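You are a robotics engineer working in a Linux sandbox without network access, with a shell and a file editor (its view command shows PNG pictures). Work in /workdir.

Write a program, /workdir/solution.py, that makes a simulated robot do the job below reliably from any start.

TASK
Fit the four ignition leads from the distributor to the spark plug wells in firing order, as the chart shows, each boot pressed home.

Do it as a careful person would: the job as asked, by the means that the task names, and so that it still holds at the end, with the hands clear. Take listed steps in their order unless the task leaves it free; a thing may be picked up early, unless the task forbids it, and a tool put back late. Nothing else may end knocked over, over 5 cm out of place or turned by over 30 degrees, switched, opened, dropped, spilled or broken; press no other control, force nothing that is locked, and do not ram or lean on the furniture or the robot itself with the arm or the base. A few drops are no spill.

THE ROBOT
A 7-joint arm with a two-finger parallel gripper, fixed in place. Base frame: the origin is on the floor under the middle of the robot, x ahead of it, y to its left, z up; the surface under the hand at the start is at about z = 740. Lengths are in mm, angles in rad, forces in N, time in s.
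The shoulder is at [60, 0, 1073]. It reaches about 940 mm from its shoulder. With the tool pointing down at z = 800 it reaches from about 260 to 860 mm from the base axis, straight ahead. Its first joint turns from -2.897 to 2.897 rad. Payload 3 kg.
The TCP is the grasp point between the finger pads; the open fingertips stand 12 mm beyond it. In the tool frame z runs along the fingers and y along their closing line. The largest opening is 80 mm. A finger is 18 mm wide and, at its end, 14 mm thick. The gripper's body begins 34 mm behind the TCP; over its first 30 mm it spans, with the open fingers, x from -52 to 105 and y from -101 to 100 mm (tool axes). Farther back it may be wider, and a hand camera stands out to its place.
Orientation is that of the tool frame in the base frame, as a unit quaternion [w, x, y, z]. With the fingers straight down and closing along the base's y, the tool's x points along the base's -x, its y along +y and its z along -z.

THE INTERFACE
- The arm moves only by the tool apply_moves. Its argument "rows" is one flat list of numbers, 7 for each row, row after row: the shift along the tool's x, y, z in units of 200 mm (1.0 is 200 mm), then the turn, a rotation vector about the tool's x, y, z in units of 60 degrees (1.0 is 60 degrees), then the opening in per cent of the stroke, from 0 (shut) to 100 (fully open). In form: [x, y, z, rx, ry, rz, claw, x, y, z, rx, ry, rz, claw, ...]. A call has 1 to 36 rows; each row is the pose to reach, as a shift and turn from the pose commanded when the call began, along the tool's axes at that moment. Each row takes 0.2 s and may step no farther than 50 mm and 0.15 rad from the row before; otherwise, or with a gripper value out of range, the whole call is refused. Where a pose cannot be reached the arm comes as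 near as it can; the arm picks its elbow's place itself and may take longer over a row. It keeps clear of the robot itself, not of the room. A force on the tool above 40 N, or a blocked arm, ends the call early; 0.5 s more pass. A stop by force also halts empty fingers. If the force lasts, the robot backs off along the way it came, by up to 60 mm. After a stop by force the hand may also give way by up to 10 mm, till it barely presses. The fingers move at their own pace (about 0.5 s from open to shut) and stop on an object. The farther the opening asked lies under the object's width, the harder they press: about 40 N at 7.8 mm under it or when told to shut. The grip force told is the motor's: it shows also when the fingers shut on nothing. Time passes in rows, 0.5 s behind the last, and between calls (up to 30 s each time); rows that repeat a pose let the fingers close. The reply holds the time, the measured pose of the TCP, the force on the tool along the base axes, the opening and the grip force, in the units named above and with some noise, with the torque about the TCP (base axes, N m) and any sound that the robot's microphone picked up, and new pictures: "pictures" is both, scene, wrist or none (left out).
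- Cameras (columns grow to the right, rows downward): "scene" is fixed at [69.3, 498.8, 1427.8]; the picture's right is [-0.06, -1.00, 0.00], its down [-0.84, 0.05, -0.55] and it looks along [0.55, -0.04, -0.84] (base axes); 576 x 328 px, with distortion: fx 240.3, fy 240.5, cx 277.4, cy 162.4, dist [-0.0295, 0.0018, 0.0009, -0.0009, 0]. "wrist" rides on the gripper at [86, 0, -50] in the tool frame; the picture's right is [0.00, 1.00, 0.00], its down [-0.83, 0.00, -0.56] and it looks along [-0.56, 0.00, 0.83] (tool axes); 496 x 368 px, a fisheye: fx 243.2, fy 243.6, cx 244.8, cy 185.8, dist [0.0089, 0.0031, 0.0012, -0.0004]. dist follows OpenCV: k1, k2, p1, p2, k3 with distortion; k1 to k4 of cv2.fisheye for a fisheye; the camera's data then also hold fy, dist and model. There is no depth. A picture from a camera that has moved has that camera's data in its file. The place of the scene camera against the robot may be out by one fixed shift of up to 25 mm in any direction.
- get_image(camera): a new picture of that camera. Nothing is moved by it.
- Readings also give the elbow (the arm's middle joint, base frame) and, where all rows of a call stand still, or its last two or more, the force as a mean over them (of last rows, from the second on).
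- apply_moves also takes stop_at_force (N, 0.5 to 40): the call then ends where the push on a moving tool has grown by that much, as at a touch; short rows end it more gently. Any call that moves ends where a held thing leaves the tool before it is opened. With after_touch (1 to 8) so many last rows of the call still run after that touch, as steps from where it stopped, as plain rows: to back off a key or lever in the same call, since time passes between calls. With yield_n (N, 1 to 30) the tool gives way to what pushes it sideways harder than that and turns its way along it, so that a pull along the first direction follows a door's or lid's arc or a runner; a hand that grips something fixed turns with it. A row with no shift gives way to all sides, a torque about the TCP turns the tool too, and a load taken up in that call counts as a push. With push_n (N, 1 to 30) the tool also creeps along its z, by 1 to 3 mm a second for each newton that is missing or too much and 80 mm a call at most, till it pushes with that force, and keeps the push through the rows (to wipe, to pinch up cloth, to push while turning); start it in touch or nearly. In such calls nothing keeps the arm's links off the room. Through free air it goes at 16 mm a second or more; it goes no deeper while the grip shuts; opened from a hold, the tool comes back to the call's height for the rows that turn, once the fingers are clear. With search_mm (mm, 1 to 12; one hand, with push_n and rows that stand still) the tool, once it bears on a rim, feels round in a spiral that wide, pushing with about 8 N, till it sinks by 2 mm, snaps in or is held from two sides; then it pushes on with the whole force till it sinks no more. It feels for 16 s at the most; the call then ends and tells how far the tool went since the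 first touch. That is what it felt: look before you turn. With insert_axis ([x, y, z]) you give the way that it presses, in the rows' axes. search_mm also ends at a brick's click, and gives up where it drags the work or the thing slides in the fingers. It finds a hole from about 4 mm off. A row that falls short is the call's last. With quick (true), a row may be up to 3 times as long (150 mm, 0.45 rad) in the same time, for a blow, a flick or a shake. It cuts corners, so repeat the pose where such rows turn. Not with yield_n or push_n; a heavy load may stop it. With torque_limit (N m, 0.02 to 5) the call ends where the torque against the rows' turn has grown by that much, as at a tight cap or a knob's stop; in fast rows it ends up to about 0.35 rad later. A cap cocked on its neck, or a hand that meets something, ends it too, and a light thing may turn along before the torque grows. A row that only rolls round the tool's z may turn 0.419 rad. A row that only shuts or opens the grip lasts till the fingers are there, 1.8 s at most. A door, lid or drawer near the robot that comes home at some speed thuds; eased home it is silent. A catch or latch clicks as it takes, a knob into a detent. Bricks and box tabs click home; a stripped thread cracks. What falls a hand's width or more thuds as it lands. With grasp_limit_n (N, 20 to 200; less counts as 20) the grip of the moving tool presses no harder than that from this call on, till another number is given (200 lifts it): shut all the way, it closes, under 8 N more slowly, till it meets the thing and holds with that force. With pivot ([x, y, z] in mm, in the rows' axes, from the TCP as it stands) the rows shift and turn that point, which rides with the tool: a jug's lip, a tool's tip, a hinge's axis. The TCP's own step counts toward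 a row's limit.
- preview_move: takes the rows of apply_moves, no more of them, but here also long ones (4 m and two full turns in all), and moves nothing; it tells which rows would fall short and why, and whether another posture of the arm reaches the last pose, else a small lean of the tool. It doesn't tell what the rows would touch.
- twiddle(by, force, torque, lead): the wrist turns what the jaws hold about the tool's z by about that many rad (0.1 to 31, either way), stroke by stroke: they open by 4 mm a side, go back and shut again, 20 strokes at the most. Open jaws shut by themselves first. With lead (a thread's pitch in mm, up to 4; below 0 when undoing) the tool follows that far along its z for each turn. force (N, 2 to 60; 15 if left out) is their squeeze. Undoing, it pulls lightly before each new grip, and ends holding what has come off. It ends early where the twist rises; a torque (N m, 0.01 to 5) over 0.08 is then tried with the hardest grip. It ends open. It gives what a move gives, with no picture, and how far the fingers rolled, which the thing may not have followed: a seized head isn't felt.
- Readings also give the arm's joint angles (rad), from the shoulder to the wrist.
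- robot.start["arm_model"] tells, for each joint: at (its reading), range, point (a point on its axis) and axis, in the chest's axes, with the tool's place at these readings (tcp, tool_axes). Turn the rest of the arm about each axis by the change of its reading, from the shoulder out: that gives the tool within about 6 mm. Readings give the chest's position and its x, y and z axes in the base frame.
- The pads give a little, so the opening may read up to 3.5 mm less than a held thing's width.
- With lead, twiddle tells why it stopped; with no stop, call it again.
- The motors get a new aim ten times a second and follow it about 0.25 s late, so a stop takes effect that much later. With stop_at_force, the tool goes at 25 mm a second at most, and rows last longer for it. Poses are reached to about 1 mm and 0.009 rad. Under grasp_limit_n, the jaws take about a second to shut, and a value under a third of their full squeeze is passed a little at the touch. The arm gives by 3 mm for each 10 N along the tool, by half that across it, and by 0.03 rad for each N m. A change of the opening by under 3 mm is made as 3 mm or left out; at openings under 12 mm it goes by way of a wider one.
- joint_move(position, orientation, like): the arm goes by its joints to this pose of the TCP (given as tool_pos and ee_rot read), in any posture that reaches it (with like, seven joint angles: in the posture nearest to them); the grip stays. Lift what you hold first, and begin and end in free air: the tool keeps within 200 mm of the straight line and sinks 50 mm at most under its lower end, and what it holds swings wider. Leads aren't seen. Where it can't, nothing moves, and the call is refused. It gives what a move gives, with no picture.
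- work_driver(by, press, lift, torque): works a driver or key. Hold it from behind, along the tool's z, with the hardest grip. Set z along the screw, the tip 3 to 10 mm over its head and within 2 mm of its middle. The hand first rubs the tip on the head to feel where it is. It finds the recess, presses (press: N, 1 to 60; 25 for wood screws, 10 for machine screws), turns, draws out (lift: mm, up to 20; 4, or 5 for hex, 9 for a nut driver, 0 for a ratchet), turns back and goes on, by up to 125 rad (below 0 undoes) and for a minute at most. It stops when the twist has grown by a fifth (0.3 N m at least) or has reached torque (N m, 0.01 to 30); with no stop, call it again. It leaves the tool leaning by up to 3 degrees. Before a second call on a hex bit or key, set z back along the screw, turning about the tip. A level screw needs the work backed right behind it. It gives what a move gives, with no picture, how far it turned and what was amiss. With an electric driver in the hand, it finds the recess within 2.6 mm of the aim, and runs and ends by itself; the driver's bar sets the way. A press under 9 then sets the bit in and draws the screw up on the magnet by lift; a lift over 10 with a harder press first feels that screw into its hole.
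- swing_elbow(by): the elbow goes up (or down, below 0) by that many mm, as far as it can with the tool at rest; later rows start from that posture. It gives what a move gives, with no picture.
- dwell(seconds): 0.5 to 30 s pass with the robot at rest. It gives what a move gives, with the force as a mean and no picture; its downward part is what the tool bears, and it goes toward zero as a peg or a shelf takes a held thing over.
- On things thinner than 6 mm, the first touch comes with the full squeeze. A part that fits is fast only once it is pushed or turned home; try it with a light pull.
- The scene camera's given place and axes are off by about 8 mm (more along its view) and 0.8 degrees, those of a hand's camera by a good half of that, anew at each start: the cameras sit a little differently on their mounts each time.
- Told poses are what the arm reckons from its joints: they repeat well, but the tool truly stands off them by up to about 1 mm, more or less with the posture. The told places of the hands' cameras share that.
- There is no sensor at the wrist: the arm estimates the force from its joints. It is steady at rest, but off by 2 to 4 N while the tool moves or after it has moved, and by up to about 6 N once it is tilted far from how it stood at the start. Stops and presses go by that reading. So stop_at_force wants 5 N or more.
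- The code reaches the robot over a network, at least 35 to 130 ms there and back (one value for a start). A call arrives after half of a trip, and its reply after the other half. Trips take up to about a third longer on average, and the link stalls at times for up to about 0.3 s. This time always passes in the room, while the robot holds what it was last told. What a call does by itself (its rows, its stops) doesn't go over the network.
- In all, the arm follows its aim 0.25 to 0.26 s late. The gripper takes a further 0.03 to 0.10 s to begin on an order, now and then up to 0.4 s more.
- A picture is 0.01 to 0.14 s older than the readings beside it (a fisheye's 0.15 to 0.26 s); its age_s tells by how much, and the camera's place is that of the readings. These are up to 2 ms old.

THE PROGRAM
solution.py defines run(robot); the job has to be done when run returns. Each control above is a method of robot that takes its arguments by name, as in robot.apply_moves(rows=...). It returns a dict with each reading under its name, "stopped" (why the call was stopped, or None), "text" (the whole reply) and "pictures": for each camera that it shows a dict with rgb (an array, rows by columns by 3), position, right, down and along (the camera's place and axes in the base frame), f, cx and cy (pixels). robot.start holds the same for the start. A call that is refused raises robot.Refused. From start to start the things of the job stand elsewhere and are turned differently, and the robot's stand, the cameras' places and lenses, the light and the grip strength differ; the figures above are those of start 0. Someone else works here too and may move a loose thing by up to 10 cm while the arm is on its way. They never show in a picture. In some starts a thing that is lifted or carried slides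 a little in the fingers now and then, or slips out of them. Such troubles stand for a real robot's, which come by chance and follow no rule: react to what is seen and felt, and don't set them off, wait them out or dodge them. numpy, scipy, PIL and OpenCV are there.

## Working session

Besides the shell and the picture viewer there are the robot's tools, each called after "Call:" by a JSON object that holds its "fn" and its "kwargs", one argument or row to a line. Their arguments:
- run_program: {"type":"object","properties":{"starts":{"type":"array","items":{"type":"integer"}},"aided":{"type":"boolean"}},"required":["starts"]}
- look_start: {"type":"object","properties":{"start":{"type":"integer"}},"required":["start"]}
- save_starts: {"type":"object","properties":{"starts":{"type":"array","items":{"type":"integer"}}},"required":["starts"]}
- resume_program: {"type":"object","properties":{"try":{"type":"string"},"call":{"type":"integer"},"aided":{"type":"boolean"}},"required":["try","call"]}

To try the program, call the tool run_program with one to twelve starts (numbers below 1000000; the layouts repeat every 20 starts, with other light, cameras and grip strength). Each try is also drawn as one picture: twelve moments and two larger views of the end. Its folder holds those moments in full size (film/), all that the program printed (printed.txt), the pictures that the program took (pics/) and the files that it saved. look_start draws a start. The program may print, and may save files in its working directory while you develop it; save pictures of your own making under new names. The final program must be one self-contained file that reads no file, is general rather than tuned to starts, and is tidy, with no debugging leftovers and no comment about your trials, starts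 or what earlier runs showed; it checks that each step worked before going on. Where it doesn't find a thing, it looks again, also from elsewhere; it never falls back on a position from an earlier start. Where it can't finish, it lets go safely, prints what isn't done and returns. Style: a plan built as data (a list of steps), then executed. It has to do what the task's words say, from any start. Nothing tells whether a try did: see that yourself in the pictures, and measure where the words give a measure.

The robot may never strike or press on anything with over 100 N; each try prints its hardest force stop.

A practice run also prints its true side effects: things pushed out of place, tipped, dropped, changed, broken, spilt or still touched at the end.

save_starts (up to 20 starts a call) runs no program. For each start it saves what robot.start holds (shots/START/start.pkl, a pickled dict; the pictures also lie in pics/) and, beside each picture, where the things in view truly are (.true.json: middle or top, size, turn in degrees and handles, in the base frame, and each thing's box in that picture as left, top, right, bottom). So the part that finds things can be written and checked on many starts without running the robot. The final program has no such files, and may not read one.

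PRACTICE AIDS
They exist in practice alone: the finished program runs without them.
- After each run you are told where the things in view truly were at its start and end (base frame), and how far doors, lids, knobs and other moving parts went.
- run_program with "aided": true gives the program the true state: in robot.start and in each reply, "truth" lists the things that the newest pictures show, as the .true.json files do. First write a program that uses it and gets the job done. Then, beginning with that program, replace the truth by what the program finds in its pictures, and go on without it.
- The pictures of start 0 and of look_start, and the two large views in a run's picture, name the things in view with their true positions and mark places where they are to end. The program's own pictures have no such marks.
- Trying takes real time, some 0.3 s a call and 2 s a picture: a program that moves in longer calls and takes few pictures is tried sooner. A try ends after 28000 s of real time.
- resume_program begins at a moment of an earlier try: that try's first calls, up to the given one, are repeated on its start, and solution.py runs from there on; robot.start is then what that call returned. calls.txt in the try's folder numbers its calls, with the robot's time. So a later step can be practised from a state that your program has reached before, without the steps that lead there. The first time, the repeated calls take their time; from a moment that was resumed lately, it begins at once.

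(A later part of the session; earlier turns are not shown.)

```bash
cd /workdir && cat src/g_plan.py
```

```text
# ---------------------------------------------------------------- planning moves

HIGH = 375.0  # a height of the TCP over the table that clears the chart and the fitted leads
LANE = 560.0  # and one at which a carried lead clears them, too
GRIP_BACK = 19.0  # the fingers take a boot this far behind its shoulder
APPROACH = 60.0  # how far the open hand comes in on the table
SHORT_APPROACH = 32.0  # and among the arched cables
LEAST_PLAY = 7.0  # the open jaws are at least this much wider than what they take
WELL_ANGLES = (40, 45, -70, -80)  # between fingers and boot: holds that suit both the table and the wells
LIFT_ANGLES = (90, -90, 70, -70, 55, 110, -110, -125, -140)
STANDING_ANGLES = {50: 0, 40: 3, 60: 2, 30: 30, -40: 25, -50: 15, -60: 10, -75: 10}  # and their prices


def stacked(paths):
    return np.array([[pose[0] for pose in path] for path in paths]), np.array([[pose[1] for pose in path] for path in paths])


def held_boot(kind, angle, offset):
    """A boot in the tool frame: at an angle to the fingers, its axis this far toward their tips."""
    axis = np.array([np.sin(angle), 0, np.cos(angle)])
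    return Boot(kind, GRIP_BACK * axis - offset * hand_side(axis), axis)


def holds_at(kind, angles):
    return [held_boot(kind, angle * DEG, offset) for angle in angles for offset in ((4, 10) if kind is CABLE else (2, 7.3))]


def standing_holds(kind):
    """The holds for a boot that stands, each with its price."""
    return {held: price for angle, price in STANDING_ANGLES.items() for held in holds_at(kind, [angle])}


def hand_side(axis):
    """The direction, in the tool frame, from a held boot's axis to the hand."""
    return np.sign(axis[0]) * unit([axis[2], 0, -axis[0]])


def way_out(held):
    """The direction, in the tool frame, in which the open hand leaves a boot."""
    return unit(hand_side(held.axis) - UP)


def loop_side(held, side):
    """The direction, in the tool frame, from a held plug boot to its lead's other boot."""
    return side * np.sign(held.axis[0]) * np.array([0, 1, 0])


def hang_of(held, side):
    """Where, in the tool frame, a lead's other boot hangs beside a plug boot that is held upright."""
    return 47 * loop_side(held, side) - 3 * hand_side(held.axis)


def poses_round(held, boot, step):
    """Tool poses all round a boot's axis in which it would sit in the hand as held does."""
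    first, second = across(boot.axis)
    rolls = np.arange(0, 360, step)[:, None] * DEG
    closing = np.cos(rolls) * first + np.sin(rolls) * second
    outer = np.stack(np.broadcast_arrays(boot.axis, closing, np.cross(boot.axis, closing)), -1)
    axes = outer @ np.array([held.axis, [0, 1, 0], np.cross(held.axis, [0, 1, 0])])
    return boot.shoulder - axes @ held.shoulder, axes


def aligned(axes, held, boot):
    """The tool pose, turned least from these axes, that puts the held boot where this boot is."""
    axes = turn(swing(axes @ held.axis, boot.axis)) @ axes
    return boot.shoulder - axes @ held.shoulder, axes


def swept(distance, places, axes, parts, way):
    """The clearance at these poses and at three more along a way from each."""
    return np.array([clearance(distance, places + share * way, axes, parts) for share in (0, 0.25, 0.6, 1)])


def at_height(place, height):
    return np.append(place[:2], height)


def shortfall(gap, wanted):
    return np.maximum(wanted - gap, 0)


@dataclass
class Option:
    """One way to hold a boot at one end of a move."""
    held: Boot
    pose: tuple
    cost: float
    opening: float = 0

    def drawn_back(self, distance):
        """The pose with the open hand so far off the boot."""
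        return self.pose[0] + distance * self.pose[1] @ way_out(self.held), self.pose[1]

    @property
    def hover(self):
        """The pose with the boot's tip just over its seat."""
        return self.pose[0] + UP * (self.held.kind.tip_length + 8), self.pose[1]

    def is_like(self, other):
        return self.held is other.held and np.sum(self.pose[1] * other.pose[1]) > 2.95 and norm(self.pose[0] - other.pose[0]) < 40


@dataclass
class Move:
    """A planned path of the hand with a boot, the open hand's way in to its start, and the posture to begin in."""
    held: Boot
    path: list
    cost: float
    way_in: list = field(default_factory=list)
    opening: float = 0
    joints: np.ndarray = None
    landing: np.ndarray = None

    @property
    def poses(self):
        return self.way_in + self.path


class Planner:
    def __init__(self, arm, room):
        self.arm, self.room, self.kinematics = arm, room, arm.kinematics

    def within_reach(self, options, limit=500):
        """The cheapest options that the arm reaches, dearer where it has to strain."""
        options = sorted(options, key=lambda option: option.cost)[:limit]
        if not options:
            return []
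        _, ease = self.kinematics.postures(*stacked([[option.pose] for option in options]), STANCES[:5])
        return [replace(option, cost=option.cost + 30 * shortfall(room, 0.2)) for option, room in zip(options, ease) if room > 0.08]

    def grasps(self, lead, boot, holds):
        """The ways to take a boot in these holds, which are given with a price each."""
        room = self.room
        fingers, body = hand_balls(2 * boot.kind.radius + LEAST_PLAY)
        hand, shutting = np.concatenate([fingers, body]), np.concatenate([fingers, hand_balls(0)[0]])
        cable = lead.cable_balls()
        boots, others, own = room.boot_distance(but=boot), room.cable_distance(but=lead), ball_distance([cable])
        stray = ball_distance([cable[norm(np.cross(cable[:, :3] - boot.shoulder, boot.axis)) > 9]])
        options = []
        for held, price in holds.items():
            places, axes = poses_round(held, boot, 7.5)
            way = APPROACH * axes @ way_out(held)
            body_gap, finger_gap = (swept(room.solid_distance, places, axes, part, way).min(0) for part in (body, fingers))
            free = (body_gap > 3) & (finger_gap > 0.8)
            places, axes, way = places[free], axes[free], way[free]
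            spare = np.clip(swept(boots, places, axes, fingers, way).min(0) - 2, 0, 3)
            cost = (price + norm(held.at(-GRIP_BACK)) / 2 + shortfall(body_gap[free], 8) + 5 * shortfall(finger_gap[free], 2.5)
                    + 8 * shortfall(swept(boots, places, axes, hand, way).min(0), 3) + shortfall(spare, 3)
                    + 1.5 * shortfall(swept(own, places, axes, hand, way), 3).sum(0)
                    + 0.35 * shortfall(swept(others, places + way / 3, axes, body, 120 * UP), 5).sum(0)
                    + sum(6 * shortfall(clearance(distance, places, axes, shutting), 2) for distance in (boots, others, stray))
                    + sum((norm(places - missed[0]) < 25) * (15 + 30 * (axes[..., 2] @ missed[1][:, 2] > 0.8)) for missed in room.missed))
            options += [Option(held, pose, total, 2 * (boot.kind.radius + more) + LEAST_PLAY)
                        for *pose, total, more in zip(places, axes, cost, spare)]
        return self.within_reach(options)

    def seatings(self, seat, holds, lead=None, boot=None):
        """The ways to hold a boot, in these holds, as it goes down into its seat."""
        room = self.room
        fingers, body = hand_balls(2 * seat.kind.radius + 6)
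        hand = np.concatenate([fingers, body])
        boots, cables = room.boot_distance(but=boot), room.cable_distance(but=lead)
        options = []
        for held in holds:
            places, axes = poses_round(held, seat, 7.5)
            way = 40 * axes @ way_out(held)
            gap = clearance(room.solid_distance, places, axes, body)
            cost = (shortfall(gap, 15) + shortfall(clearance(room.solid_distance, places + way, axes, body), 5) / 4
                    + 8 * shortfall(clearance(boots, places, axes, hand), 4)
                    + 0.25 * shortfall(swept(cables, places, axes, hand, 110 * UP), 8).sum(0))
            options += [Option(held, pose, price) for *pose, price, free in zip(places, axes, cost, gap > 4) if free]
        return self.within_reach(options)

    def through(self, *poses):
        """A path through these poses with knots close together."""
        path = [poses[0]]
        for start, goal in zip(poses, poses[1:]):
            length = norm(goal[0] - start[0]) / 35 + norm(rotvec_of(start[1].T @ goal[1])) / 0.25
            path += self.kinematics.arc(start, goal, np.linspace(0, 1, int(length) + 2)[1:])
        return path

    def workable(self, moves):
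        """Those moves that the arm can go through, each with its posture, the best first."""
        if not moves:
            return []
        longest = max(len(move.poses) for move in moves)
        places, axes = stacked([move.poses + move.path[-1:] * (longest - len(move.poses)) for move in moves])
        for move, *path, posture, ease in zip(moves, places, axes, *self.kinematics.postures(places, axes)):
            free = clearance(self.room.solid_distance, *path, hand_balls(0)[1]).min() > 3
            move.joints = posture
            move.cost += 80 * shortfall(ease, 0.2) if ease > 0.08 and free else np.inf
        return sorted((move for move in moves if np.isfinite(move.cost)), key=lambda move: move.cost)

    def aloft(self, pose):
        """A pose high over this one, with the fingers down, and drawn toward the engine if it is far out."""
        place, axes = pose
        way = np.linspace(place, self.room.engine.world([0, -90, 0]), 30)
        near = np.append(norm((way - self.kinematics.shoulder)[:-1, :2]) < 660, True)
        return at_height(way[near.argmax()], self.room.table + HIGH), turn(swing(axes[:, 2], -UP)) @ axes

    def in_lane(self, pose):
        """A pose on the bearing of this one, high in front of the engine: there a hanging lead catches on nothing."""
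        shoulder = self.kinematics.shoulder
        reach = np.clip(norm((self.room.sockets - shoulder)[:, :2]).min() - 100, 380, 560)
        return at_height(shoulder + reach * level(azimuth_of(pose[0] - shoulder)), self.room.table + LANE), self.aloft(pose)[1]

    def way_down(self, grasp, drop):
        """The open hand's way to a boot. Among the cables it comes from above, lest the fingers thread a loop."""
        if grasp.pose[0][2] < self.room.table + 30:
            return [grasp.drawn_back(APPROACH)]
        place, axes = grasp.drawn_back(SHORT_APPROACH)
        return self.through(self.aloft((place, axes)), (place + drop * UP, axes), (place, axes))

    def pickups(self, lead, boot, holds):
        """Moves that lift a lead by a boot."""
        grasps = sorted(self.grasps(lead, boot, holds), key=lambda grasp: grasp.cost)[:16]
        return self.workable([Move(grasp.held, self.through(grasp.pose, grasp.hover, self.aloft(grasp.pose)), grasp.cost,
                                   self.way_down(grasp, 30), grasp.opening) for grasp in grasps])

    def layings(self, held, start, sweep):
        """Moves that lay a lifted lead on a free part of the table, where it is easy to take.

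        The hand comes down from so far along its y as sweep says, which spreads a loop that hangs straight down.
        """
        room, shoulder, moves = self.room, self.kinematics.shoulder, []
        cases = lattice(span(-600, 600, 25), span(-250, 200, 25), span(-50, 50, 25) * DEG)
        spots = room.engine.world(cases * [1, 1, 0]) + (held.kind.radius + 1 - COVER_HEIGHT) * UP
        frames = np.column_stack([spots, azimuth_of(spots - shoulder) + cases[:, 2]])
        lead_area = placed(frames, lattice((-45, 0, 45), span(-30, 190, 44), [0]))
        hand_area = placed(frames, lattice((-105, 0, 105), span(-20, 140, 40), [45]))
        others = np.minimum(room.boot_distance()(lead_area), room.cable_distance()(lead_area))
        cost = (np.abs(norm((spots - shoulder)[:, :2]) - 500) / 8 + 8 * np.abs(cases[:, 2]) + norm((spots - start)[:, :2]) / 20
                + shortfall(room.table_margin(lead_area).min(1), 45) + shortfall(others, 25).sum(1) / 8
                + shortfall(room.solid_distance(hand_area).min(1), 20)
                + shortfall(room.engine_distance(lead_area).min(1), 20) / 2)
        for index in np.argsort(cost)[:30]:
            places, axes = poses_round(held, Boot(held.kind, spots[index], -level(frames[index, 3])), 90)
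            upper = (axes @ hand_side(held.axis))[:, 2].argmax()
            end = Option(held, (places[upper], axes[upper]), cost[index])
            beside = end.pose[0] + 70 * UP + sweep * end.pose[1][:, 1], end.pose[1]
            path = self.through(self.in_lane(end.pose), self.aloft(end.pose), beside, end.hover)
            moves.append(Move(held, path + [end.pose], end.cost))
        return self.workable(moves)

    def standing_places(self, seat):
        """Places on the cover where a lead's free boot can stand beside this seat, and the cost of each."""
        room = self.room
        local = lattice(span(-140, 140, 4), span(-28, 28, 4), [0])
        spots = room.engine.world(local)
        apart = norm((spots - seat.shoulder)[:, :2])
        column = spots[:, None] + span(30, 180, 30)[:, None] * UP
        others = ball_distance([boot.balls() for key, boot in room.seats.items() if room.is_home(*key)])
        cost = (shortfall(apart, 51) + shortfall(56, apart) + 0.7 * shortfall(others(spots + 20 * UP), 29)
                + 0.15 * shortfall(room.cable_distance()(column), 20).sum(1) + 0.1 * np.abs(local[:, 1])
                + 0.3 * shortfall(norm(local[:, None] - WELLS).min(1), 14) + 0.6 * shortfall(16, np.abs(local[:, 1])))
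        return spots[cost < cost.min() + 25], cost[cost < cost.min() + 25]

    def landings(self, number, holds, lead):
        """Ways to seat a lead's plug boot, each with a place for the other boot, which hangs beside it.

        The nearer that side is to the lead's tower, the less the cable is twisted in the end.
        A boot that huddles against the plug boot can only be taken from its own side.
        """
        seat, tower = (self.room.seats[number, kind] for kind in (PLUG, PIN))
        spots, costs = self.standing_places(seat)
        approaches = np.array([(azimuth_of(-way.pose[1][:, 2]), way.cost) for way in self.seatings(seat, holds_at(PLUG, [50]))] or [(0, 0)])
        options = []
        for seating in self.seatings(seat, holds):
            hang = hang_of(seating.held, lead.side)
            beside, huddled = azimuth_of(np.array([hang, hang - 35 * hand_side(seating.held.axis)]) @ seating.pose[1].T)
            cost = (costs + 30 * shortfall(0.05, np.abs(wrap(azimuth_of(spots - seat.shoulder) - beside)))
                    + 6 * abs(wrap(azimuth_of(tower.shoulder - seat.shoulder) - beside))
                    + lead.huddling * np.min(approaches[:, 1] + 60 * shortfall(0.2, np.abs(wrap(approaches[:, 0] - huddled)))))
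            options.append((replace(seating, cost=seating.cost + cost.min()), spots[cost.argmin()]))
        return sorted(options, key=lambda pair: pair[0].cost)

    def deliveries(self, number, holds, lead, up=UP):
        """Moves that bring a lifted plug boot to its well, and set its other boot down beside it on the way.

        The lead is given as it lay, and up as the side it was taken from. A bent one is tilted to hang as usual.
        """
        moves = []
        for seating, spot in self.landings(number, holds, lead):
            held, axes = seating.held, seating.pose[1]
            if sum(move.held is held for move in moves) < 20:
                usual = unit(0.3 * loop_side(held, lead.side) - held.axis)
                toward_hand = hand_side(held.axis)
                tilted = axes @ turn(swing(lead.bulk(up) @ [held.axis, np.cross(held.axis, toward_hand), toward_hand], usual))
                over = spot - axes @ hang_of(held, lead.side) - tilted @ held.tip
                before = over + 45 * axes @ toward_hand
                descent = at_height(before, self.room.table + HIGH), before + 150 * UP, over + 90 * UP, over + 12 * UP
                start, down = self.in_lane((before, axes))
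                for first, price in ((down, 0), (tilted, 6)):
                    path = self.through((start, first), *((place, tilted) for place in descent), seating.hover)
                    moves.append(Move(held, path + [seating.pose], seating.cost + price, landing=spot))
        return self.workable(moves)

    def well_holds(self, number, lead):
        """The holds in which a loose lead's plug boot can go into this well, each with its price."""
        moves = self.deliveries(number, holds_at(PLUG, WELL_ANGLES), lead) if PLUG in lead.boots else []
        return {move.held: move.cost - moves[0].cost + 8 * (move.held.axis[0] < 0) for move in reversed(moves)}

    def liftings(self, lead, well_holds):
        """Moves that lift a loose lead, the best first: in a hold for the well or, at a price, in any other."""
        moves = self.pickups(lead, lead.boots[PLUG], well_holds) if well_holds else []
        for boot in [*lead.boots.values(), *lead.cable_pieces()]:
            price = {PLUG: 35, PIN: 50, CABLE: 80}[boot.kind]
            if all(move.cost > price + 10 for move in moves):
                moves += self.pickups(lead, boot, {held: price + 5 * abs(held.axis[2]) for held in holds_at(boot.kind, LIFT_ANGLES)})
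        return sorted(moves, key=lambda move: move.cost)

    def tethered_paths(self, grasp, seating, anchor, sweep, upright):
        """Ways of a boot to its seat, each with a price: round its anchor by this sweep, as high as its cable lets it."""
        (start, start_axes), (end, end_axes) = grasp.pose, seating.pose
        top = 55 + max([end[2]] + [lead.line[:, 2].max() for lead in self.room.leads if anchor not in lead.boots.values()])
        first, chord = ((place - anchor.tail) * [1, 1, 0] for place in (start, end))
        for detour, beyond in product((0, 70, -70), (0, 45)):
            via = 0.7 * chord + detour * unit(np.cross(UP, chord))
            angles = azimuth_of(first) + span(0.25, 0.75, 0.25) * (sweep + wrap(azimuth_of(via) - azimuth_of(chord)))
            track = np.array([first, *max(norm(first), 60) * level(angles), via, chord + beyond * end_axes @ hand_side(grasp.held.axis)])
            progress = np.cumsum(np.append(0, norm(np.diff(track, axis=0)) / 100 + np.abs(wrap(np.diff(azimuth_of(track))))))
            rises = np.minimum(235 * np.sqrt(np.maximum(1 - (norm(track) / 275) ** 2, 0.07)), top - anchor.tail[2])
            turns = [turn(upright * swing(axes[:, 2], -UP)) @ axes
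                     for _, axes in self.kinematics.arc(grasp.pose, seating.pose, progress / progress[-1])]
            way = self.through(grasp.pose, (start + 40 * UP, start_axes), *zip(anchor.tail + track + rises[:, None] * UP, turns),
                               (seating.hover[0] + 20 * UP, end_axes), seating.hover)
            yield way + [seating.pose], (abs(detour) + beyond) / 25 + 2 * upright

    def winding(self, options, anchor):
        """For each option: the wrist's heading, and how far round from straight ahead the cable's fixed end lies."""
        places, axes = (array[:, 0] for array in stacked([[option.pose] for option in options]))
        bearing, _, _, heading = self.kinematics.polar(places, axes).T[:4]
        facing = bearing + heading + np.pi * (options[0].held.axis[0] < 0)
        return facing, wrap(azimuth_of(anchor.tail - places) - facing)

    def pairings(self, grasps, seatings, anchor):
        """The best pairs of a grasp and a seating in one hold, each with its cost and its sweep round the anchor.

        It costs more where the cable has to go round the hand or is left twisted.
        """
        (facing, aside), (end_facing, end_aside) = self.winding(grasps, anchor), self.winding(seatings, anchor)
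        sweep = wrap((end_facing + end_aside)[None] - (facing + aside)[:, None])
        sweep = np.array([sweep, sweep - 2 * np.pi * np.sign(sweep)])
        spin = end_facing[None] - facing[:, None]
        cost = (np.add.outer([option.cost for option in grasps], [option.cost for option in seatings])
                + 25 * (shortfall(1.7, np.abs(aside))[:, None] + shortfall(1.5, np.abs(aside[:, None] + sweep - spin)))
                + 4 * np.abs(spin) + 2 * np.abs(sweep))
        return [(cost[way, i, j], grasps[i], seatings[j], sweep[way, i, j]) for way, i, j in np.argwhere(cost < cost.min() + 40)]

    def transfers(self, lead, boot, seat, anchor):
        """Moves that take a boot to its seat while the lead's other boot, the anchor, is seated."""
        holds = standing_holds(boot.kind)
        grasps = self.grasps(lead, boot, holds)
        seatings = self.seatings(seat, {grasp.held: None for grasp in grasps}, lead, boot)
        note("   options", len(grasps), min([g.cost for g in grasps] + [999]), len(seatings), min([g.cost for g in seatings] + [999]))  # DEV
        pairs = []
        for held in holds:
            starts, ends = ([option for option in options if option.held is held] for options in (grasps, seatings))
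            chosen = []
            for pair in sorted(self.pairings(starts, ends, anchor), key=lambda pair: pair[0]) if starts and ends else ():
                if len(chosen) < 10 and not any(pair[1].is_like(other[1]) and pair[2].is_like(other[2]) for other in chosen):
                    chosen.append(pair)
            pairs += chosen
        boots, cables = self.room.boot_distance(but=boot), self.room.cable_distance(but=lead)
        moves = []
        for (cost, grasp, end, sweep), upright in product(sorted(pairs, key=lambda pair: pair[0])[:60], (0, 1)):
            parts = np.concatenate([*hand_balls(2 * boot.kind.radius), grasp.held.balls()])
            ways = []
            for path, price in self.tethered_paths(grasp, end, anchor, sweep, upright):
                places, axes = (array[0] for array in stacked([path[1:-1]]))
                price += sum(weight * shortfall(clearance(distance, places, axes, parts), 3).sum()
                             for distance, weight in ((boots, 3), (cables, 0.2)))
                ways.append((path, cost + price))
            moves.append(Move(grasp.held, *min(ways, key=lambda way: way[1]), self.way_down(grasp, 40 if upright else 130), grasp.opening))
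        return self.workable(moves)

    def pressings(self, lead, boot, seat):
        """Moves that take a boot that stands in its seat's mouth and press it down."""
        grasps = sorted(self.grasps(lead, boot, standing_holds(boot.kind)), key=lambda grasp: grasp.cost)[:60]
        return self.workable([Move(grasp.held, [grasp.pose, aligned(grasp.pose[1], grasp.held, seat)], grasp.cost,
                                   self.way_down(grasp, 60), grasp.opening) for grasp in grasps])

    def route_gap(self, route):
        """The least gap between anything and the hand, its load or the forearm, on straight ways between postures."""
        joints = np.concatenate([np.linspace(a, b, 4 + int(np.abs(b - a).max() / 0.04)) for a, b in zip(route, route[1:])])
        places, axes, points, _ = self.kinematics.forward(joints)
        distance = self.room.any_distance()
        hand = np.concatenate(hand_balls(self.arm.opening))
        to_column = norm((carried(places, axes, hand) - self.kinematics.shoulder)[..., :2]) - hand[:, 3] - 110
        to_load = min(places[:, 2].min() - self.room.table - LANE + 130, 15 + distance(places - 250 * UP).min() / 4)
        return min(clearance(distance, places, axes, hand).min(), to_column.min(), to_load if self.arm.holding else np.inf,
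                   distance(np.linspace(points[:, 3], points[:, 5], 5)).min() - 75,
                   norm(points[:, 3, :2] - self.kinematics.mast).min() - 90)

    def routes(self, goal):
        """Ways through free air to a posture, as lists of postures, the best first."""
        kinematics, start = self.kinematics, self.arm.joints
        ends = np.array([start, goal])
        places, axes, _, _ = kinematics.forward(ends)
        bearing, reach, _, heading = kinematics.polar(places, axes).T[:4]
        above = kinematics.shoulder * [1, 1, 0] + np.clip(reach, 400, 660)[:, None] * level(bearing)
        above[:, 2] = np.maximum(places[:, 2], self.room.table + HIGH)
        raised = kinematics.solve(above, axes, ends)[0]
        plain = kinematics.postures(above[:, None] + 30 * UP, lean(bearing + np.clip(heading, -1.6, 3.1), 0)[:, None], STANCES[:1])[0]
        routes = [[goal], [raised[1], goal], [raised[0], goal], [*raised, goal], [raised[0], *plain, raised[1], goal],
                  [raised[0], *kinematics.upright(ends), raised[1], goal]]
        way = stacked([kinematics.arc(*zip(above, axes), (0.25, 0.5, 0.75))])
        between, error = kinematics.solve(way[0][0], way[1][0], np.linspace(*raised, 5)[1:-1])
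        if kinematics.ease(between, error).min() > 0.05:
            routes.append([raised[0], *between, raised[1], goal])
        wanted = min(30, self.route_gap([start, start]) - 2, self.route_gap([goal, goal]) - 2)
        return sorted(routes, key=lambda route: shortfall(self.route_gap([start] + route), wanted) + 0.1 * len(route))

    def viewpoints(self, target, eye, axes=None):
        """Poses, each with its posture, that show a target from as near to this eye point as may be."""
        bearing = azimuth_of(eye - self.kinematics.shoulder)
        angles = lattice(span(-100, 180, 20) * DEG, span(-50, 30, 10) * DEG) if axes is None else np.zeros((1, 2))
        axes = lean(bearing + angles[:, 0], angles[:, 1:]) if axes is None else axes[None]
        shifts = lattice((0, -50, -100, -160, -230, 60, 130), (0, 40, 90, 150, -50)) @ np.array([level(bearing), UP])
        eyes, axes = np.repeat(eye + shifts, len(axes), 0), np.tile(axes, (len(shifts), 1, 1))
        places = eyes - axes @ CAMERA_PLACE
        askew = np.arccos(np.clip(np.sum(unit(target - eyes) * (axes @ CAMERA_SIGHT), 1), -1, 1))
        cost = np.add.outer(norm(shifts) / 100, np.abs(angles + [0, 0.3]) @ [0.2, 0.2]).ravel() + 3 * askew ** 2
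        cost += shortfall(clearance(self.room.any_distance(), places, axes, np.concatenate(hand_balls(80))), 25)
        cost += shortfall(norm((places - 150 * axes[..., 2] - self.kinematics.shoulder)[:, :2]), 290) / 20
        for batch in np.array_split(np.argsort(cost), 1 + len(cost) // 60):
            joints, ease = self.kinematics.postures(places[batch, None], axes[batch, None], STANCES[:3])
            for index, posture in zip(batch[ease > 0.15], joints[ease > 0.15]):
                if cost[index] < 8:
                    yield (places[index], axes[index]), posture
```

```bash
cd /workdir && cat src/h1_hand.py src/h2_scout.py
```

```text
# ---------------------------------------------------------------- handling

PRESS_FORCE = 28.0
SNAG_FORCES = (10.0, 25.0)
ARM_GIVE = 0.2  # mm for each newton


class Hand:
    """Carries out planned moves, and feels boots into their seats."""

    def __init__(self, arm, room):
        self.arm, self.room, self.planner = arm, room, Planner(arm, room)
        self.held = held_boot(PLUG, np.pi / 2, 0)  # the boot last taken, in the tool frame
        self.random = np.random.default_rng(0)
        self.repeating = False
        self.engaged = False  # whether the fingers are down at a boot

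    def variation(self, count):
        """Random numbers by which a repeated attempt differs from the first."""
        return self.random.normal(size=count) * self.repeating

    def reach(self, pose, joints):
        """Go through free air to a pose, in this posture."""
        arm = self.arm
        for skip in (0, 1, 0, 2):
            route = [arm.joints] + self.planner.routes(joints)[skip]
            stops = np.concatenate([arm.kinematics.stops(start, goal) for start, goal in zip(route, route[1:])])
            poses = list(zip(*arm.kinematics.forward(stops)[:2]))[:-1] + [pose]
            with suppress(arm.robot.Refused):
                for stop, posture in zip(poses, stops):
                    arm.swing_to(stop, posture)
                return
            note("   refused", posture)  # DEV
            self.draw_in()
        path = self.planner.through(arm.pose, (at_height(pose[0], max(pose[0][2], arm.pose[0][2])), pose[1]), pose)
        if not self.is_open(path):
            raise Trouble("the arm found no way")
        arm.travel(path, step=20)

    def draw_in(self):
        """Draw the hand in toward the robot and raise the elbow: from there most ways are open."""
        arm, shoulder = self.arm, self.arm.kinematics.shoulder
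        place, axes = self.planner.aloft(arm.pose)
        height = self.room.table + (LANE if arm.holding else HIGH + 40)
        near = at_height(shoulder + 470 * level(azimuth_of(place - shoulder)), height)
        arm.follow(self.planner.through(arm.pose, (at_height(place, max(place[2], arm.pose[0][2])), axes), (near, axes)), step=25)
        with suppress(arm.robot.Refused):
            arm.reading = arm.listen(arm.robot.swing_elbow(by=300))

    def begin(self, moves):
        """Go to the start of the best of these moves that the arm can go through, and give that move."""
        costs = np.array([move.cost for move in moves]) + 4 * self.variation(len(moves))
        for index in np.argsort(costs)[:6]:
            note_plan(self, moves[index])  # DEV
            self.reach(moves[index].poses[0], moves[index].joints)
            if self.arm.can_follow(moves[index].poses):
                return moves[index]
        raise Trouble("the arm has no way to do it")

    def take(self, moves, loose=False):
        """Begin one of these moves and close the fingers on its boot; gives that move."""
        arm = self.arm
        arm.set_jaws(36)
        move = self.begin(moves)
        grasp = move.path[0]
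        boot = move.held.out_of(grasp)
        self.held, self.engaged = move.held, True
        if len(move.way_in) > 1:
            arm.travel(move.way_in[:-1], step=20, swivel=0.1)
            arm.follow(move.way_in[-1:], step=5, rest=1, stop_at_force=12)
        if loose and boot.kind is not CABLE:
            match = Sight([arm.photo()], self.room.engine).boot_match(boot.kind, boot.row[None])[0]
            note("   ready", match)  # DEV
            if match < 0.3:
                raise Trouble(f"the {boot.kind.name} is no longer where it was")
        self.room.missed.append(grasp)
        arm.set_jaws(move.opening)
        arm.follow([grasp], step=4, stop_at_force=12)
        arm.photo()  # DEV
        if norm(arm.pose[0] - grasp[0]) > 5:
            raise Trouble("something is in the fingers' way")
        arm.set_jaws(0)
        if not boot.kind.radius - 1 < arm.width < 2 * boot.kind.radius + 1.5:
            arm.set_jaws(move.opening)
            raise Trouble(f"the fingers did not close on the {boot.kind.name} alone")
        self.held = boot.into(arm.pose)
        self.held.shoulder[1], self.held.axis = 0, unit(self.held.axis * [1, 0, 1])
        return move

    def carry(self, path):
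        self.arm.travel(path, step=20, swivel=0.1, rest=2)
        if not self.arm.holding:
            raise Trouble("the lead slipped out of the fingers")

    def dab(self, seat, axes, aside=0):
        """Lower the held boot's tip into a seat's mouth, or so far beside it; False if it meets something."""
        arm = self.arm
        home, axes = aligned(axes, self.held, seat)
        rim = home + seat.kind.tip_length * UP + aside * axes[:, 1]
        rise = max(seat.shoulder[2] + (12 if aside else 3.5) - self.held.out_of(arm.pose).tip[2], 0)
        above = arm.pose[0] + rise * UP
        free = arm.follow([(above, arm.pose[1]), (at_height(rim, max(above[2], rim[2] + 3.5)), axes), (rim - DAB_DEPTH * UP, axes)],
                          step=2, swivel=0.04, stop_at_force=10)
        if not arm.holding:
            raise Trouble("the lead slipped out of the fingers")
        return free

    def feels_wall(self):
        """Whether the held boot's tip meets something when it is moved aside, as it does in a seat's mouth."""
        place, axes = self.arm.pose
        free = self.arm.follow([(place + 6 * axes[:, 1], axes)], step=0.8, stop_at_force=7)
        note("  wall", not free, (self.arm.pose[0] - place) @ axes, self.arm.force @ axes)  # DEV
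        self.arm.follow([(place, axes)], step=2)
        return not free

    def find_mouth(self, seat):
        """Dab where the seat's mouth most likely is, and learn from each touch, till the tip sinks in.

        Now and then a dab beside the mouth tells whether the boot has slid along the fingers.
        """
        arm, hunch, axes = self.arm, Hunch(self.held, seat), self.arm.pose[1]
        arm.photo(); note_truth("held", self.held.out_of(arm.pose))  # DEV
        for count in range(24):
            aside = seat.kind.tip_radius + 3.5 if count % 10 == 2 else 0
            free = self.dab(seat, axes, aside)
            note("  try", (hunch.held.out_of(arm.pose).tip - seat.shoulder) @ np.array([np.cross(axes[:, 1], UP), axes[:, 1], UP]).T)  # DEV
            depth = seat.shoulder[2] - self.held.out_of(arm.pose).tip[2]
            if not aside and depth > ROUNDING + (0.6 if count > 2 else 3) and self.feels_wall():
                return
            hunch.learn(arm.pose, touched=not free)
            self.held = hunch.best()
        raise Trouble("the boot found no way in")

    def press(self, seat, axes, wobble):
        """Press the held boot down, rocking it by this angle so that it doesn't jam; gives the height left."""
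        arm = self.arm
        home, axes = aligned(axes, self.held, seat)
        pivot, phases = seat.at(0.3 * seat.kind.tip_length), np.arange(34)[:, None] * 60 * DEG
        rocks = turn(wobble * (np.sin(phases) * axes[:, 1] + np.cos(phases) * np.cross(axes[:, 1], UP) / 2))
        rises = np.linspace(arm.pose[0][2] - home[2] - 2, -10, len(rocks))[:, None]
        places = pivot + np.einsum("nij,nj->ni", rocks, home + np.maximum(rises, 0) * UP - pivot)
        free = clearance(self.room.solid_distance, places, rocks @ axes, hand_balls(0)[1]) > 1.5
        places += np.minimum(rises, 0) * UP - 2 * axes[2, 2] * axes[:, 2] * [1, 1, 0]  # the arm gives most along the tool
        if free.any():
            arm.follow(list(zip(places[free], rocks[free] @ axes)), step=10, stop_at_force=PRESS_FORCE)
        note("  press", self.held.out_of(arm.pose).shoulder - seat.shoulder, arm.heard["snap"], arm.force)  # DEV
        return arm.pose[0][2] - home[2]

    def press_home(self, seat, hold):
        """Press an entered boot till it snaps; True if it does. One that jams is let loose to right itself."""
        arm, snaps, axes = self.arm, self.arm.heard["snap"], self.arm.pose[1]
        for count, wobble in enumerate((1.5, 3, 2, 4.5, 3)):
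            left = self.press(seat, axes, wobble * DEG)
            if arm.force[2] > 8:
                arm.follow([(arm.pose[0] + ARM_GIVE * arm.force, arm.pose[1])])
            if arm.heard["snap"] == snaps and (count or left < -2):
                arm.set_jaws(2 * seat.kind.radius + 5)
                self.held, standing = hold, seat.raised(np.clip(left, 5, seat.kind.tip_length))
                arm.follow([aligned(axes, hold, standing)], step=3, swivel=0.05, stop_at_force=10)
                arm.set_jaws(0)
            if arm.heard["snap"] > snaps or not arm.holding:
                break
        return arm.heard["snap"] > snaps

    def is_open(self, path):
        """Whether the arm can follow this path without the hand's body meeting anything solid."""
        places, axes = (array[0] for array in stacked([path]))
        return clearance(self.room.solid_distance, places, axes, hand_balls(0)[1]).min() > 2 and self.arm.can_follow(path)

    def ways_up(self, shift):
        """Ways out of the cables for the open hand that begin with this shift, the steepest first."""
        planner, (place, axes) = self.planner, self.arm.pose
        for share, rise in ((1, 130), (1, 50), (1, 0), (0.6, 0), (0, 0)):
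            start = place + share * shift
            yield planner.through((start, axes), (start + rise * UP, axes), planner.aloft((start, axes)))
        inward = unit(self.arm.kinematics.shoulder - place)
        for length, way in product((150, 60), unit([UP - axes[:, 2], UP, inward - axes[:, 2], UP + inward])):
            yield [(place + length * way, axes)]

    def let_go(self):
        """Open the fingers and rise clear of the cables. If one holds the hand, go back and try beside."""
        arm = self.arm
        arm.set_jaws(max(arm.opening, 2 * self.held.kind.radius + 8))
        place, axes = arm.pose
        start = place + SHORT_APPROACH * axes @ way_out(self.held)
        asides = np.array([(0, 0, 0), (0, 0, -70), (0, 120, -12), (0, -120, -12), (-90, 0, 0)]) @ axes.T
        for force, aside in product(SNAG_FORCES, asides):
            path = next(filter(self.is_open, self.ways_up(start + aside - arm.pose[0])), None)
            if not path or arm.follow(path, step=10, swivel=0.1, stop_at_force=force):
                break
            note("  NB snag", arm.force)  # DEV
            passed = np.argmin([norm(pose[0] - arm.pose[0]) for pose in path])
            arm.follow(path[:passed][:1:-1] + [(start + 25 * UP, axes)], step=10, swivel=0.1, stop_at_force=25)
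        self.engaged = False

    def set_down(self, pose):
        """Lower the held boot to this pose, or till just before it touches."""
        if not self.arm.follow([pose], step=4, stop_at_force=8):
            self.arm.follow([(self.arm.pose[0] + 4 * UP, self.arm.pose[1])])

    def hoist(self):
        """Lift the held lead clear of everything."""
        arm, planner, table, shoulder = self.arm, self.planner, self.room.table, self.arm.kinematics.shoulder
        place, axes = arm.pose
        if place[2] < table + HIGH - 10:
            self.carry(planner.through(arm.pose, (at_height(place, max(place[2], table + 200)), axes), planner.aloft(arm.pose)))
        place, axes = arm.pose
        near = place - shortfall(560, norm((place - shoulder)[:2])) * level(azimuth_of(place - shoulder))
        paths = [planner.through(arm.pose, (at_height(near, table + height), axes)) for height in (LANE, LANE - 90)]
        self.carry(next(filter(arm.can_follow, paths), [arm.pose]))

    def lay_down(self, sweep=0):
        """Lay the held lead on a free part of the table."""
        self.hoist()
        move = self.begin(self.planner.layings(self.held, self.arm.pose[0], sweep))
        self.carry(move.path[:-1])
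        self.set_down(move.path[-1])
        self.room.missed.clear()
        self.let_go()

    def put_back(self, move):
        """Take the held boot back along a move to where it was picked up."""
        place, axes = self.arm.pose
        passed = 1 + np.argmin([norm(pose[0] - place) for pose in move.path[1:-1]])
        self.carry([(place + 15 * UP, axes)] + move.path[passed:0:-1])
        self.set_down(move.path[0])


# ---------------------------------------------------------------- looking

# Each sight is a target and the place to see it from, in the engine frame.
TABLE_SIGHTS = (((-380, 30, -60), (-380, -90, 220)), ((-330, 30, -60), (-170, -40, 230)), ((0, -20, 0), (0, -130, 330)),
                ((330, 30, -60), (170, -40, 230)), ((380, 30, -60), (380, -90, 220)))
ENGINE_SIGHTS = (((20, 40, 70), (190, -110, 250)), ((0, 50, 70), (0, -130, 330)),
                 ((-20, 40, 70), (-190, -110, 250)), ((0, 70, 70), (0, 70, 380)))
MEASURING_SIGHTS = ((-70, -10, 220), (-90, 20, 230), (0, -40, 190), (60, 0, 210), (90, 20, 230), (130, -25, 200))  # heading, tilt, range
HOME_WITHIN = 4.0
FITTING_ORDER = (1, 2, 0, 3)  # of the towers: so the fitted cables leave the most room for the next


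class Scout:
    """Takes the wrist camera round and keeps what is known of the room up to date."""

    def __init__(self, hand):
        self.hand, self.arm, self.room, self.planner = hand, hand.arm, hand.room, hand.planner
        self.engine_views = []
        self.pops = 0  # how many had been heard when the seated boots were last looked at

    def look(self, target, eye, axes=None):
        """A view of a target from near this eye point, in a list; none if there is no such place."""
        for pose, joints in self.planner.viewpoints(target, eye + 25 * self.hand.variation(3), axes):
            self.hand.reach(pose, joints)
            if self.arm.opening < 80:
                self.arm.set_jaws(80)
            return [self.arm.photo()]
        return []

    def look_round(self, sights):
        sights = self.room.engine.world(sights)
        backward = norm(sights[-1, 1] - self.arm.pose[0]) < norm(sights[0, 1] - self.arm.pose[0])
        return [view for sight in sights[::-1 if backward else 1] for view in self.look(*sight)]

    def look_closely(self, target, spread=1.1):
        toward = azimuth_of(self.arm.kinematics.shoulder - target)
        return [view for side in (-spread, spread) for view in self.look(target, target + 130 * level(toward + side) + 150 * UP)]

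    def engine_guesses(self):
        """Places where the engine may stand: in both cameras' pictures, then as the hand's camera goes round."""
        arm, kinematics = self.arm, self.arm.kinematics
        yield from sorted((spot_engine(arm.photo(camera)) for camera in ("wrist", "scene")), key=lambda found: -found[1])
        for bearing in span(-90, 90, 45) * DEG + 0.2 * self.hand.variation(1):
            place = at_height(kinematics.shoulder + 420 * level(bearing), TABLE_Z + HIGH + 30)
            arm.travel(self.planner.through(arm.pose, (place, lean(bearing, -0.2))))
            yield spot_engine(arm.photo())

    def find_engine(self):
        for guess, score in self.engine_guesses():
            if score > 0.3:
                self.room.place(guess)
                for view in self.look_round([((0, 40, 0), (0, -20, 350))]):
                    engine, score = spot_engine(view)
                    note("engine", score)  # DEV
                    if score > 0.65:
                        self.arm.gains = white_balance(view, engine)
                        return self.room.place(engine)
        raise Trouble("the engine is not in sight")

    def measure_engine(self):
        room, views = self.room, []
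        target = room.engine.world([0, 40, 10])
        for heading, tilt, distance in MEASURING_SIGHTS:
            axes = lean(room.engine.azimuth + heading * DEG, tilt * DEG)
            views += self.look(target, target - distance * axes @ CAMERA_SIGHT, axes)
        views += self.look_round([((0, 140, 0), (0, -30, 300))])
        self.arm.mount, engine, room.sockets = calibrate(views, room.engine)
        room.place(engine, spot_chart(views, engine))
        self.engine_views = views

    def read_wiring(self):
        room, chart = self.room, self.room.chart
        views = self.engine_views
        views += self.look(chart.world([0, 30, 60]), chart.world([0, -230, 270]), lean(chart.azimuth, 15 * DEG))
        wells, towers = room.sockets[:4], room.sockets[4:]
        first, firing_order = collared_tower(views, towers), read_chart(views, chart)
        for number, tower in enumerate(FITTING_ORDER):
            room.seats[number, PLUG] = Boot(PLUG, wells[firing_order[(tower - first) % 4] - 1], -UP)
            room.seats[number, PIN] = Boot(PIN, towers[tower], -UP)

    def sight_of_free_boots(self, views, known):
        return Sight([view.without([boot.corners() for boot in known]) for view in views], self.room.engine)

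    def places_on_engine(self):
        places = self.room.engine.world(lattice(span(-300, 300, 6), span(-180, 240, 6), span(-62, 82, 6)))
        return places[self.room.engine_distance(places) > 4]

    def survey_table(self):
        """Find the loose leads: on the table or, if one is missing there, on the engine. Gives the views."""
        room = self.room
        fitted = [boot for lead in room.fitted.values() for boot in lead.boots.values()]
        views = self.look_round(TABLE_SIGHTS)
        room.map_table(Sight(views, room.engine))
        places = room.engine.world(lattice(span(-680, 680, 5), span(-330, 330, 5), [-60]))
        places = places[room.engine_distance(places) > 0]
        room.loose = self.sight_of_free_boots(views, fitted).leads_among(places)
        if len(room.leads) < 4:
            views += self.look_round(ENGINE_SIGHTS)
            room.loose = self.sight_of_free_boots(views, fitted).leads_among(np.concatenate([places, self.places_on_engine()]))
        note("  loose", ["".join(kind.name[0] for kind in lead.boots) + str(lead.side) for lead in room.loose]); note_state(self, "loose")  # DEV
        if not room.loose:
            raise Trouble("no loose lead is in sight")
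        return views

    def study(self, lead, target, views):
        """Look closely at a place on a loose lead, and bring the lead's shape up to date."""
        sight = Sight(views + self.look_closely(target), self.room.engine)
        for kind, boot in lead.boots.items():
            boot, score = sight.search(kind, boot.row[None])[0]
            if score < 0.4:
                raise Trouble("the lead is no longer where it was")
            lead.boots[kind] = sight.laid_flat(sight.refine(boot))
            if kind is PLUG: note_truth("study", lead.boots[kind])  # DEV
        lead.line = sight.trace(*lead.boots.values())

    def watch_leads(self):
        """Look over the engine: see how deep each boot sits in its seat, and find those that are in none."""
        room = self.room
        views = self.look_round(ENGINE_SIGHTS)
        for number, lead in room.fitted.items():
            views += [view for kind, boot in lead.boots.items() if not room.is_home(number, kind)
                      for view in self.look_closely(boot.tail)]
        sight = Sight(views, room.engine)
        entered = {number: [boot for kind in (PLUG, PIN) for boot in self.in_seat(sight, number, kind)] for number in room.fitted}
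        self.pops = self.arm.heard["pop"]
        for number, boots in entered.items():
            lead = room.fitted[number]
            if len(boots) == 1:
                boots = boots + self.free_end(views, sum(entered.values(), []), lead, boots[0])
            if boots:
                lead.boots, lead.line = {boot.kind: boot for boot in boots}, sight.trace(*boots)
            else:
                room.loose.append(room.fitted.pop(number))
        note_state(self, "watch")  # DEV

    def in_seat(self, sight, number, kind):
        """A boot that was put into its seat, in a list, as it shows now; none if it isn't there.

        One that has snapped is home until a pop is heard. Else it must not stand out, and must have been pressed hard.
        """
        room, lead, seat = self.room, self.room.fitted[number], self.room.seats[number, kind]
        if room.is_home(number, kind) and self.arm.heard["pop"] == self.pops and sight.presence(seat) > 0.5:
            return [seat]
        if room.is_entered(number, kind):
            firm = room.is_home(number, kind) or lead.grasps[kind] > 2
            for rise in (sight.standout(seat, room.boot_distance(but=lead.boots[kind])), 0):
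                if sight.presence(seat.raised(rise)) > 1:
                    return [seat if firm and rise < HOME_WITHIN else seat.raised(max(rise, HOME_WITHIN))]
        return []

    def free_end(self, views, seated, lead, anchor):
        """The boot at the other end of the cable from this seated one, in a list; none if it doesn't show clearly."""
        room, kind = self.room, other_kind(anchor.kind)
        known = ball_distance([boot.balls() for other in room.loose for boot in other.boots.values()])
        places = self.places_on_engine()
        places = places[known(places) > 0]
        watched = lead.boots.get(kind, anchor).tail
        for reach, enough in ((130, 0.4), (CABLE_LENGTH, 0.3), (CABLE_LENGTH, LEAST_SUPPORT)):
            sight, whole = self.sight_of_free_boots(views, seated), Sight(views, room.engine)
            found = [Lead({anchor.kind: anchor, kind: boot}, whole.trace(anchor, boot))
                     for boot in sight.boots_among(places[norm(places - anchor.tail) < reach], [kind])]
            best = max(found, key=whole.support, default=None)
            boot = best.boots[kind] if best and whole.support(best) > LEAST_SUPPORT else None
            note("  free", [round(whole.support(one), 2) for one in found], *([room.engine.local(boot.tip).round(), sight.is_clear(boot)] if boot else []))  # DEV
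            if boot and (sight.is_clear(boot) or whole.support(best) > enough) and norm(boot.tail - watched) < 60:
                note_truth("free", boot)  # DEV
                return [boot]
            watched = boot.tail if boot else whole.trace(anchor)[-1]
            views += self.look_closely(watched, self.hand.random.uniform(0.5, 2))
        return []
```

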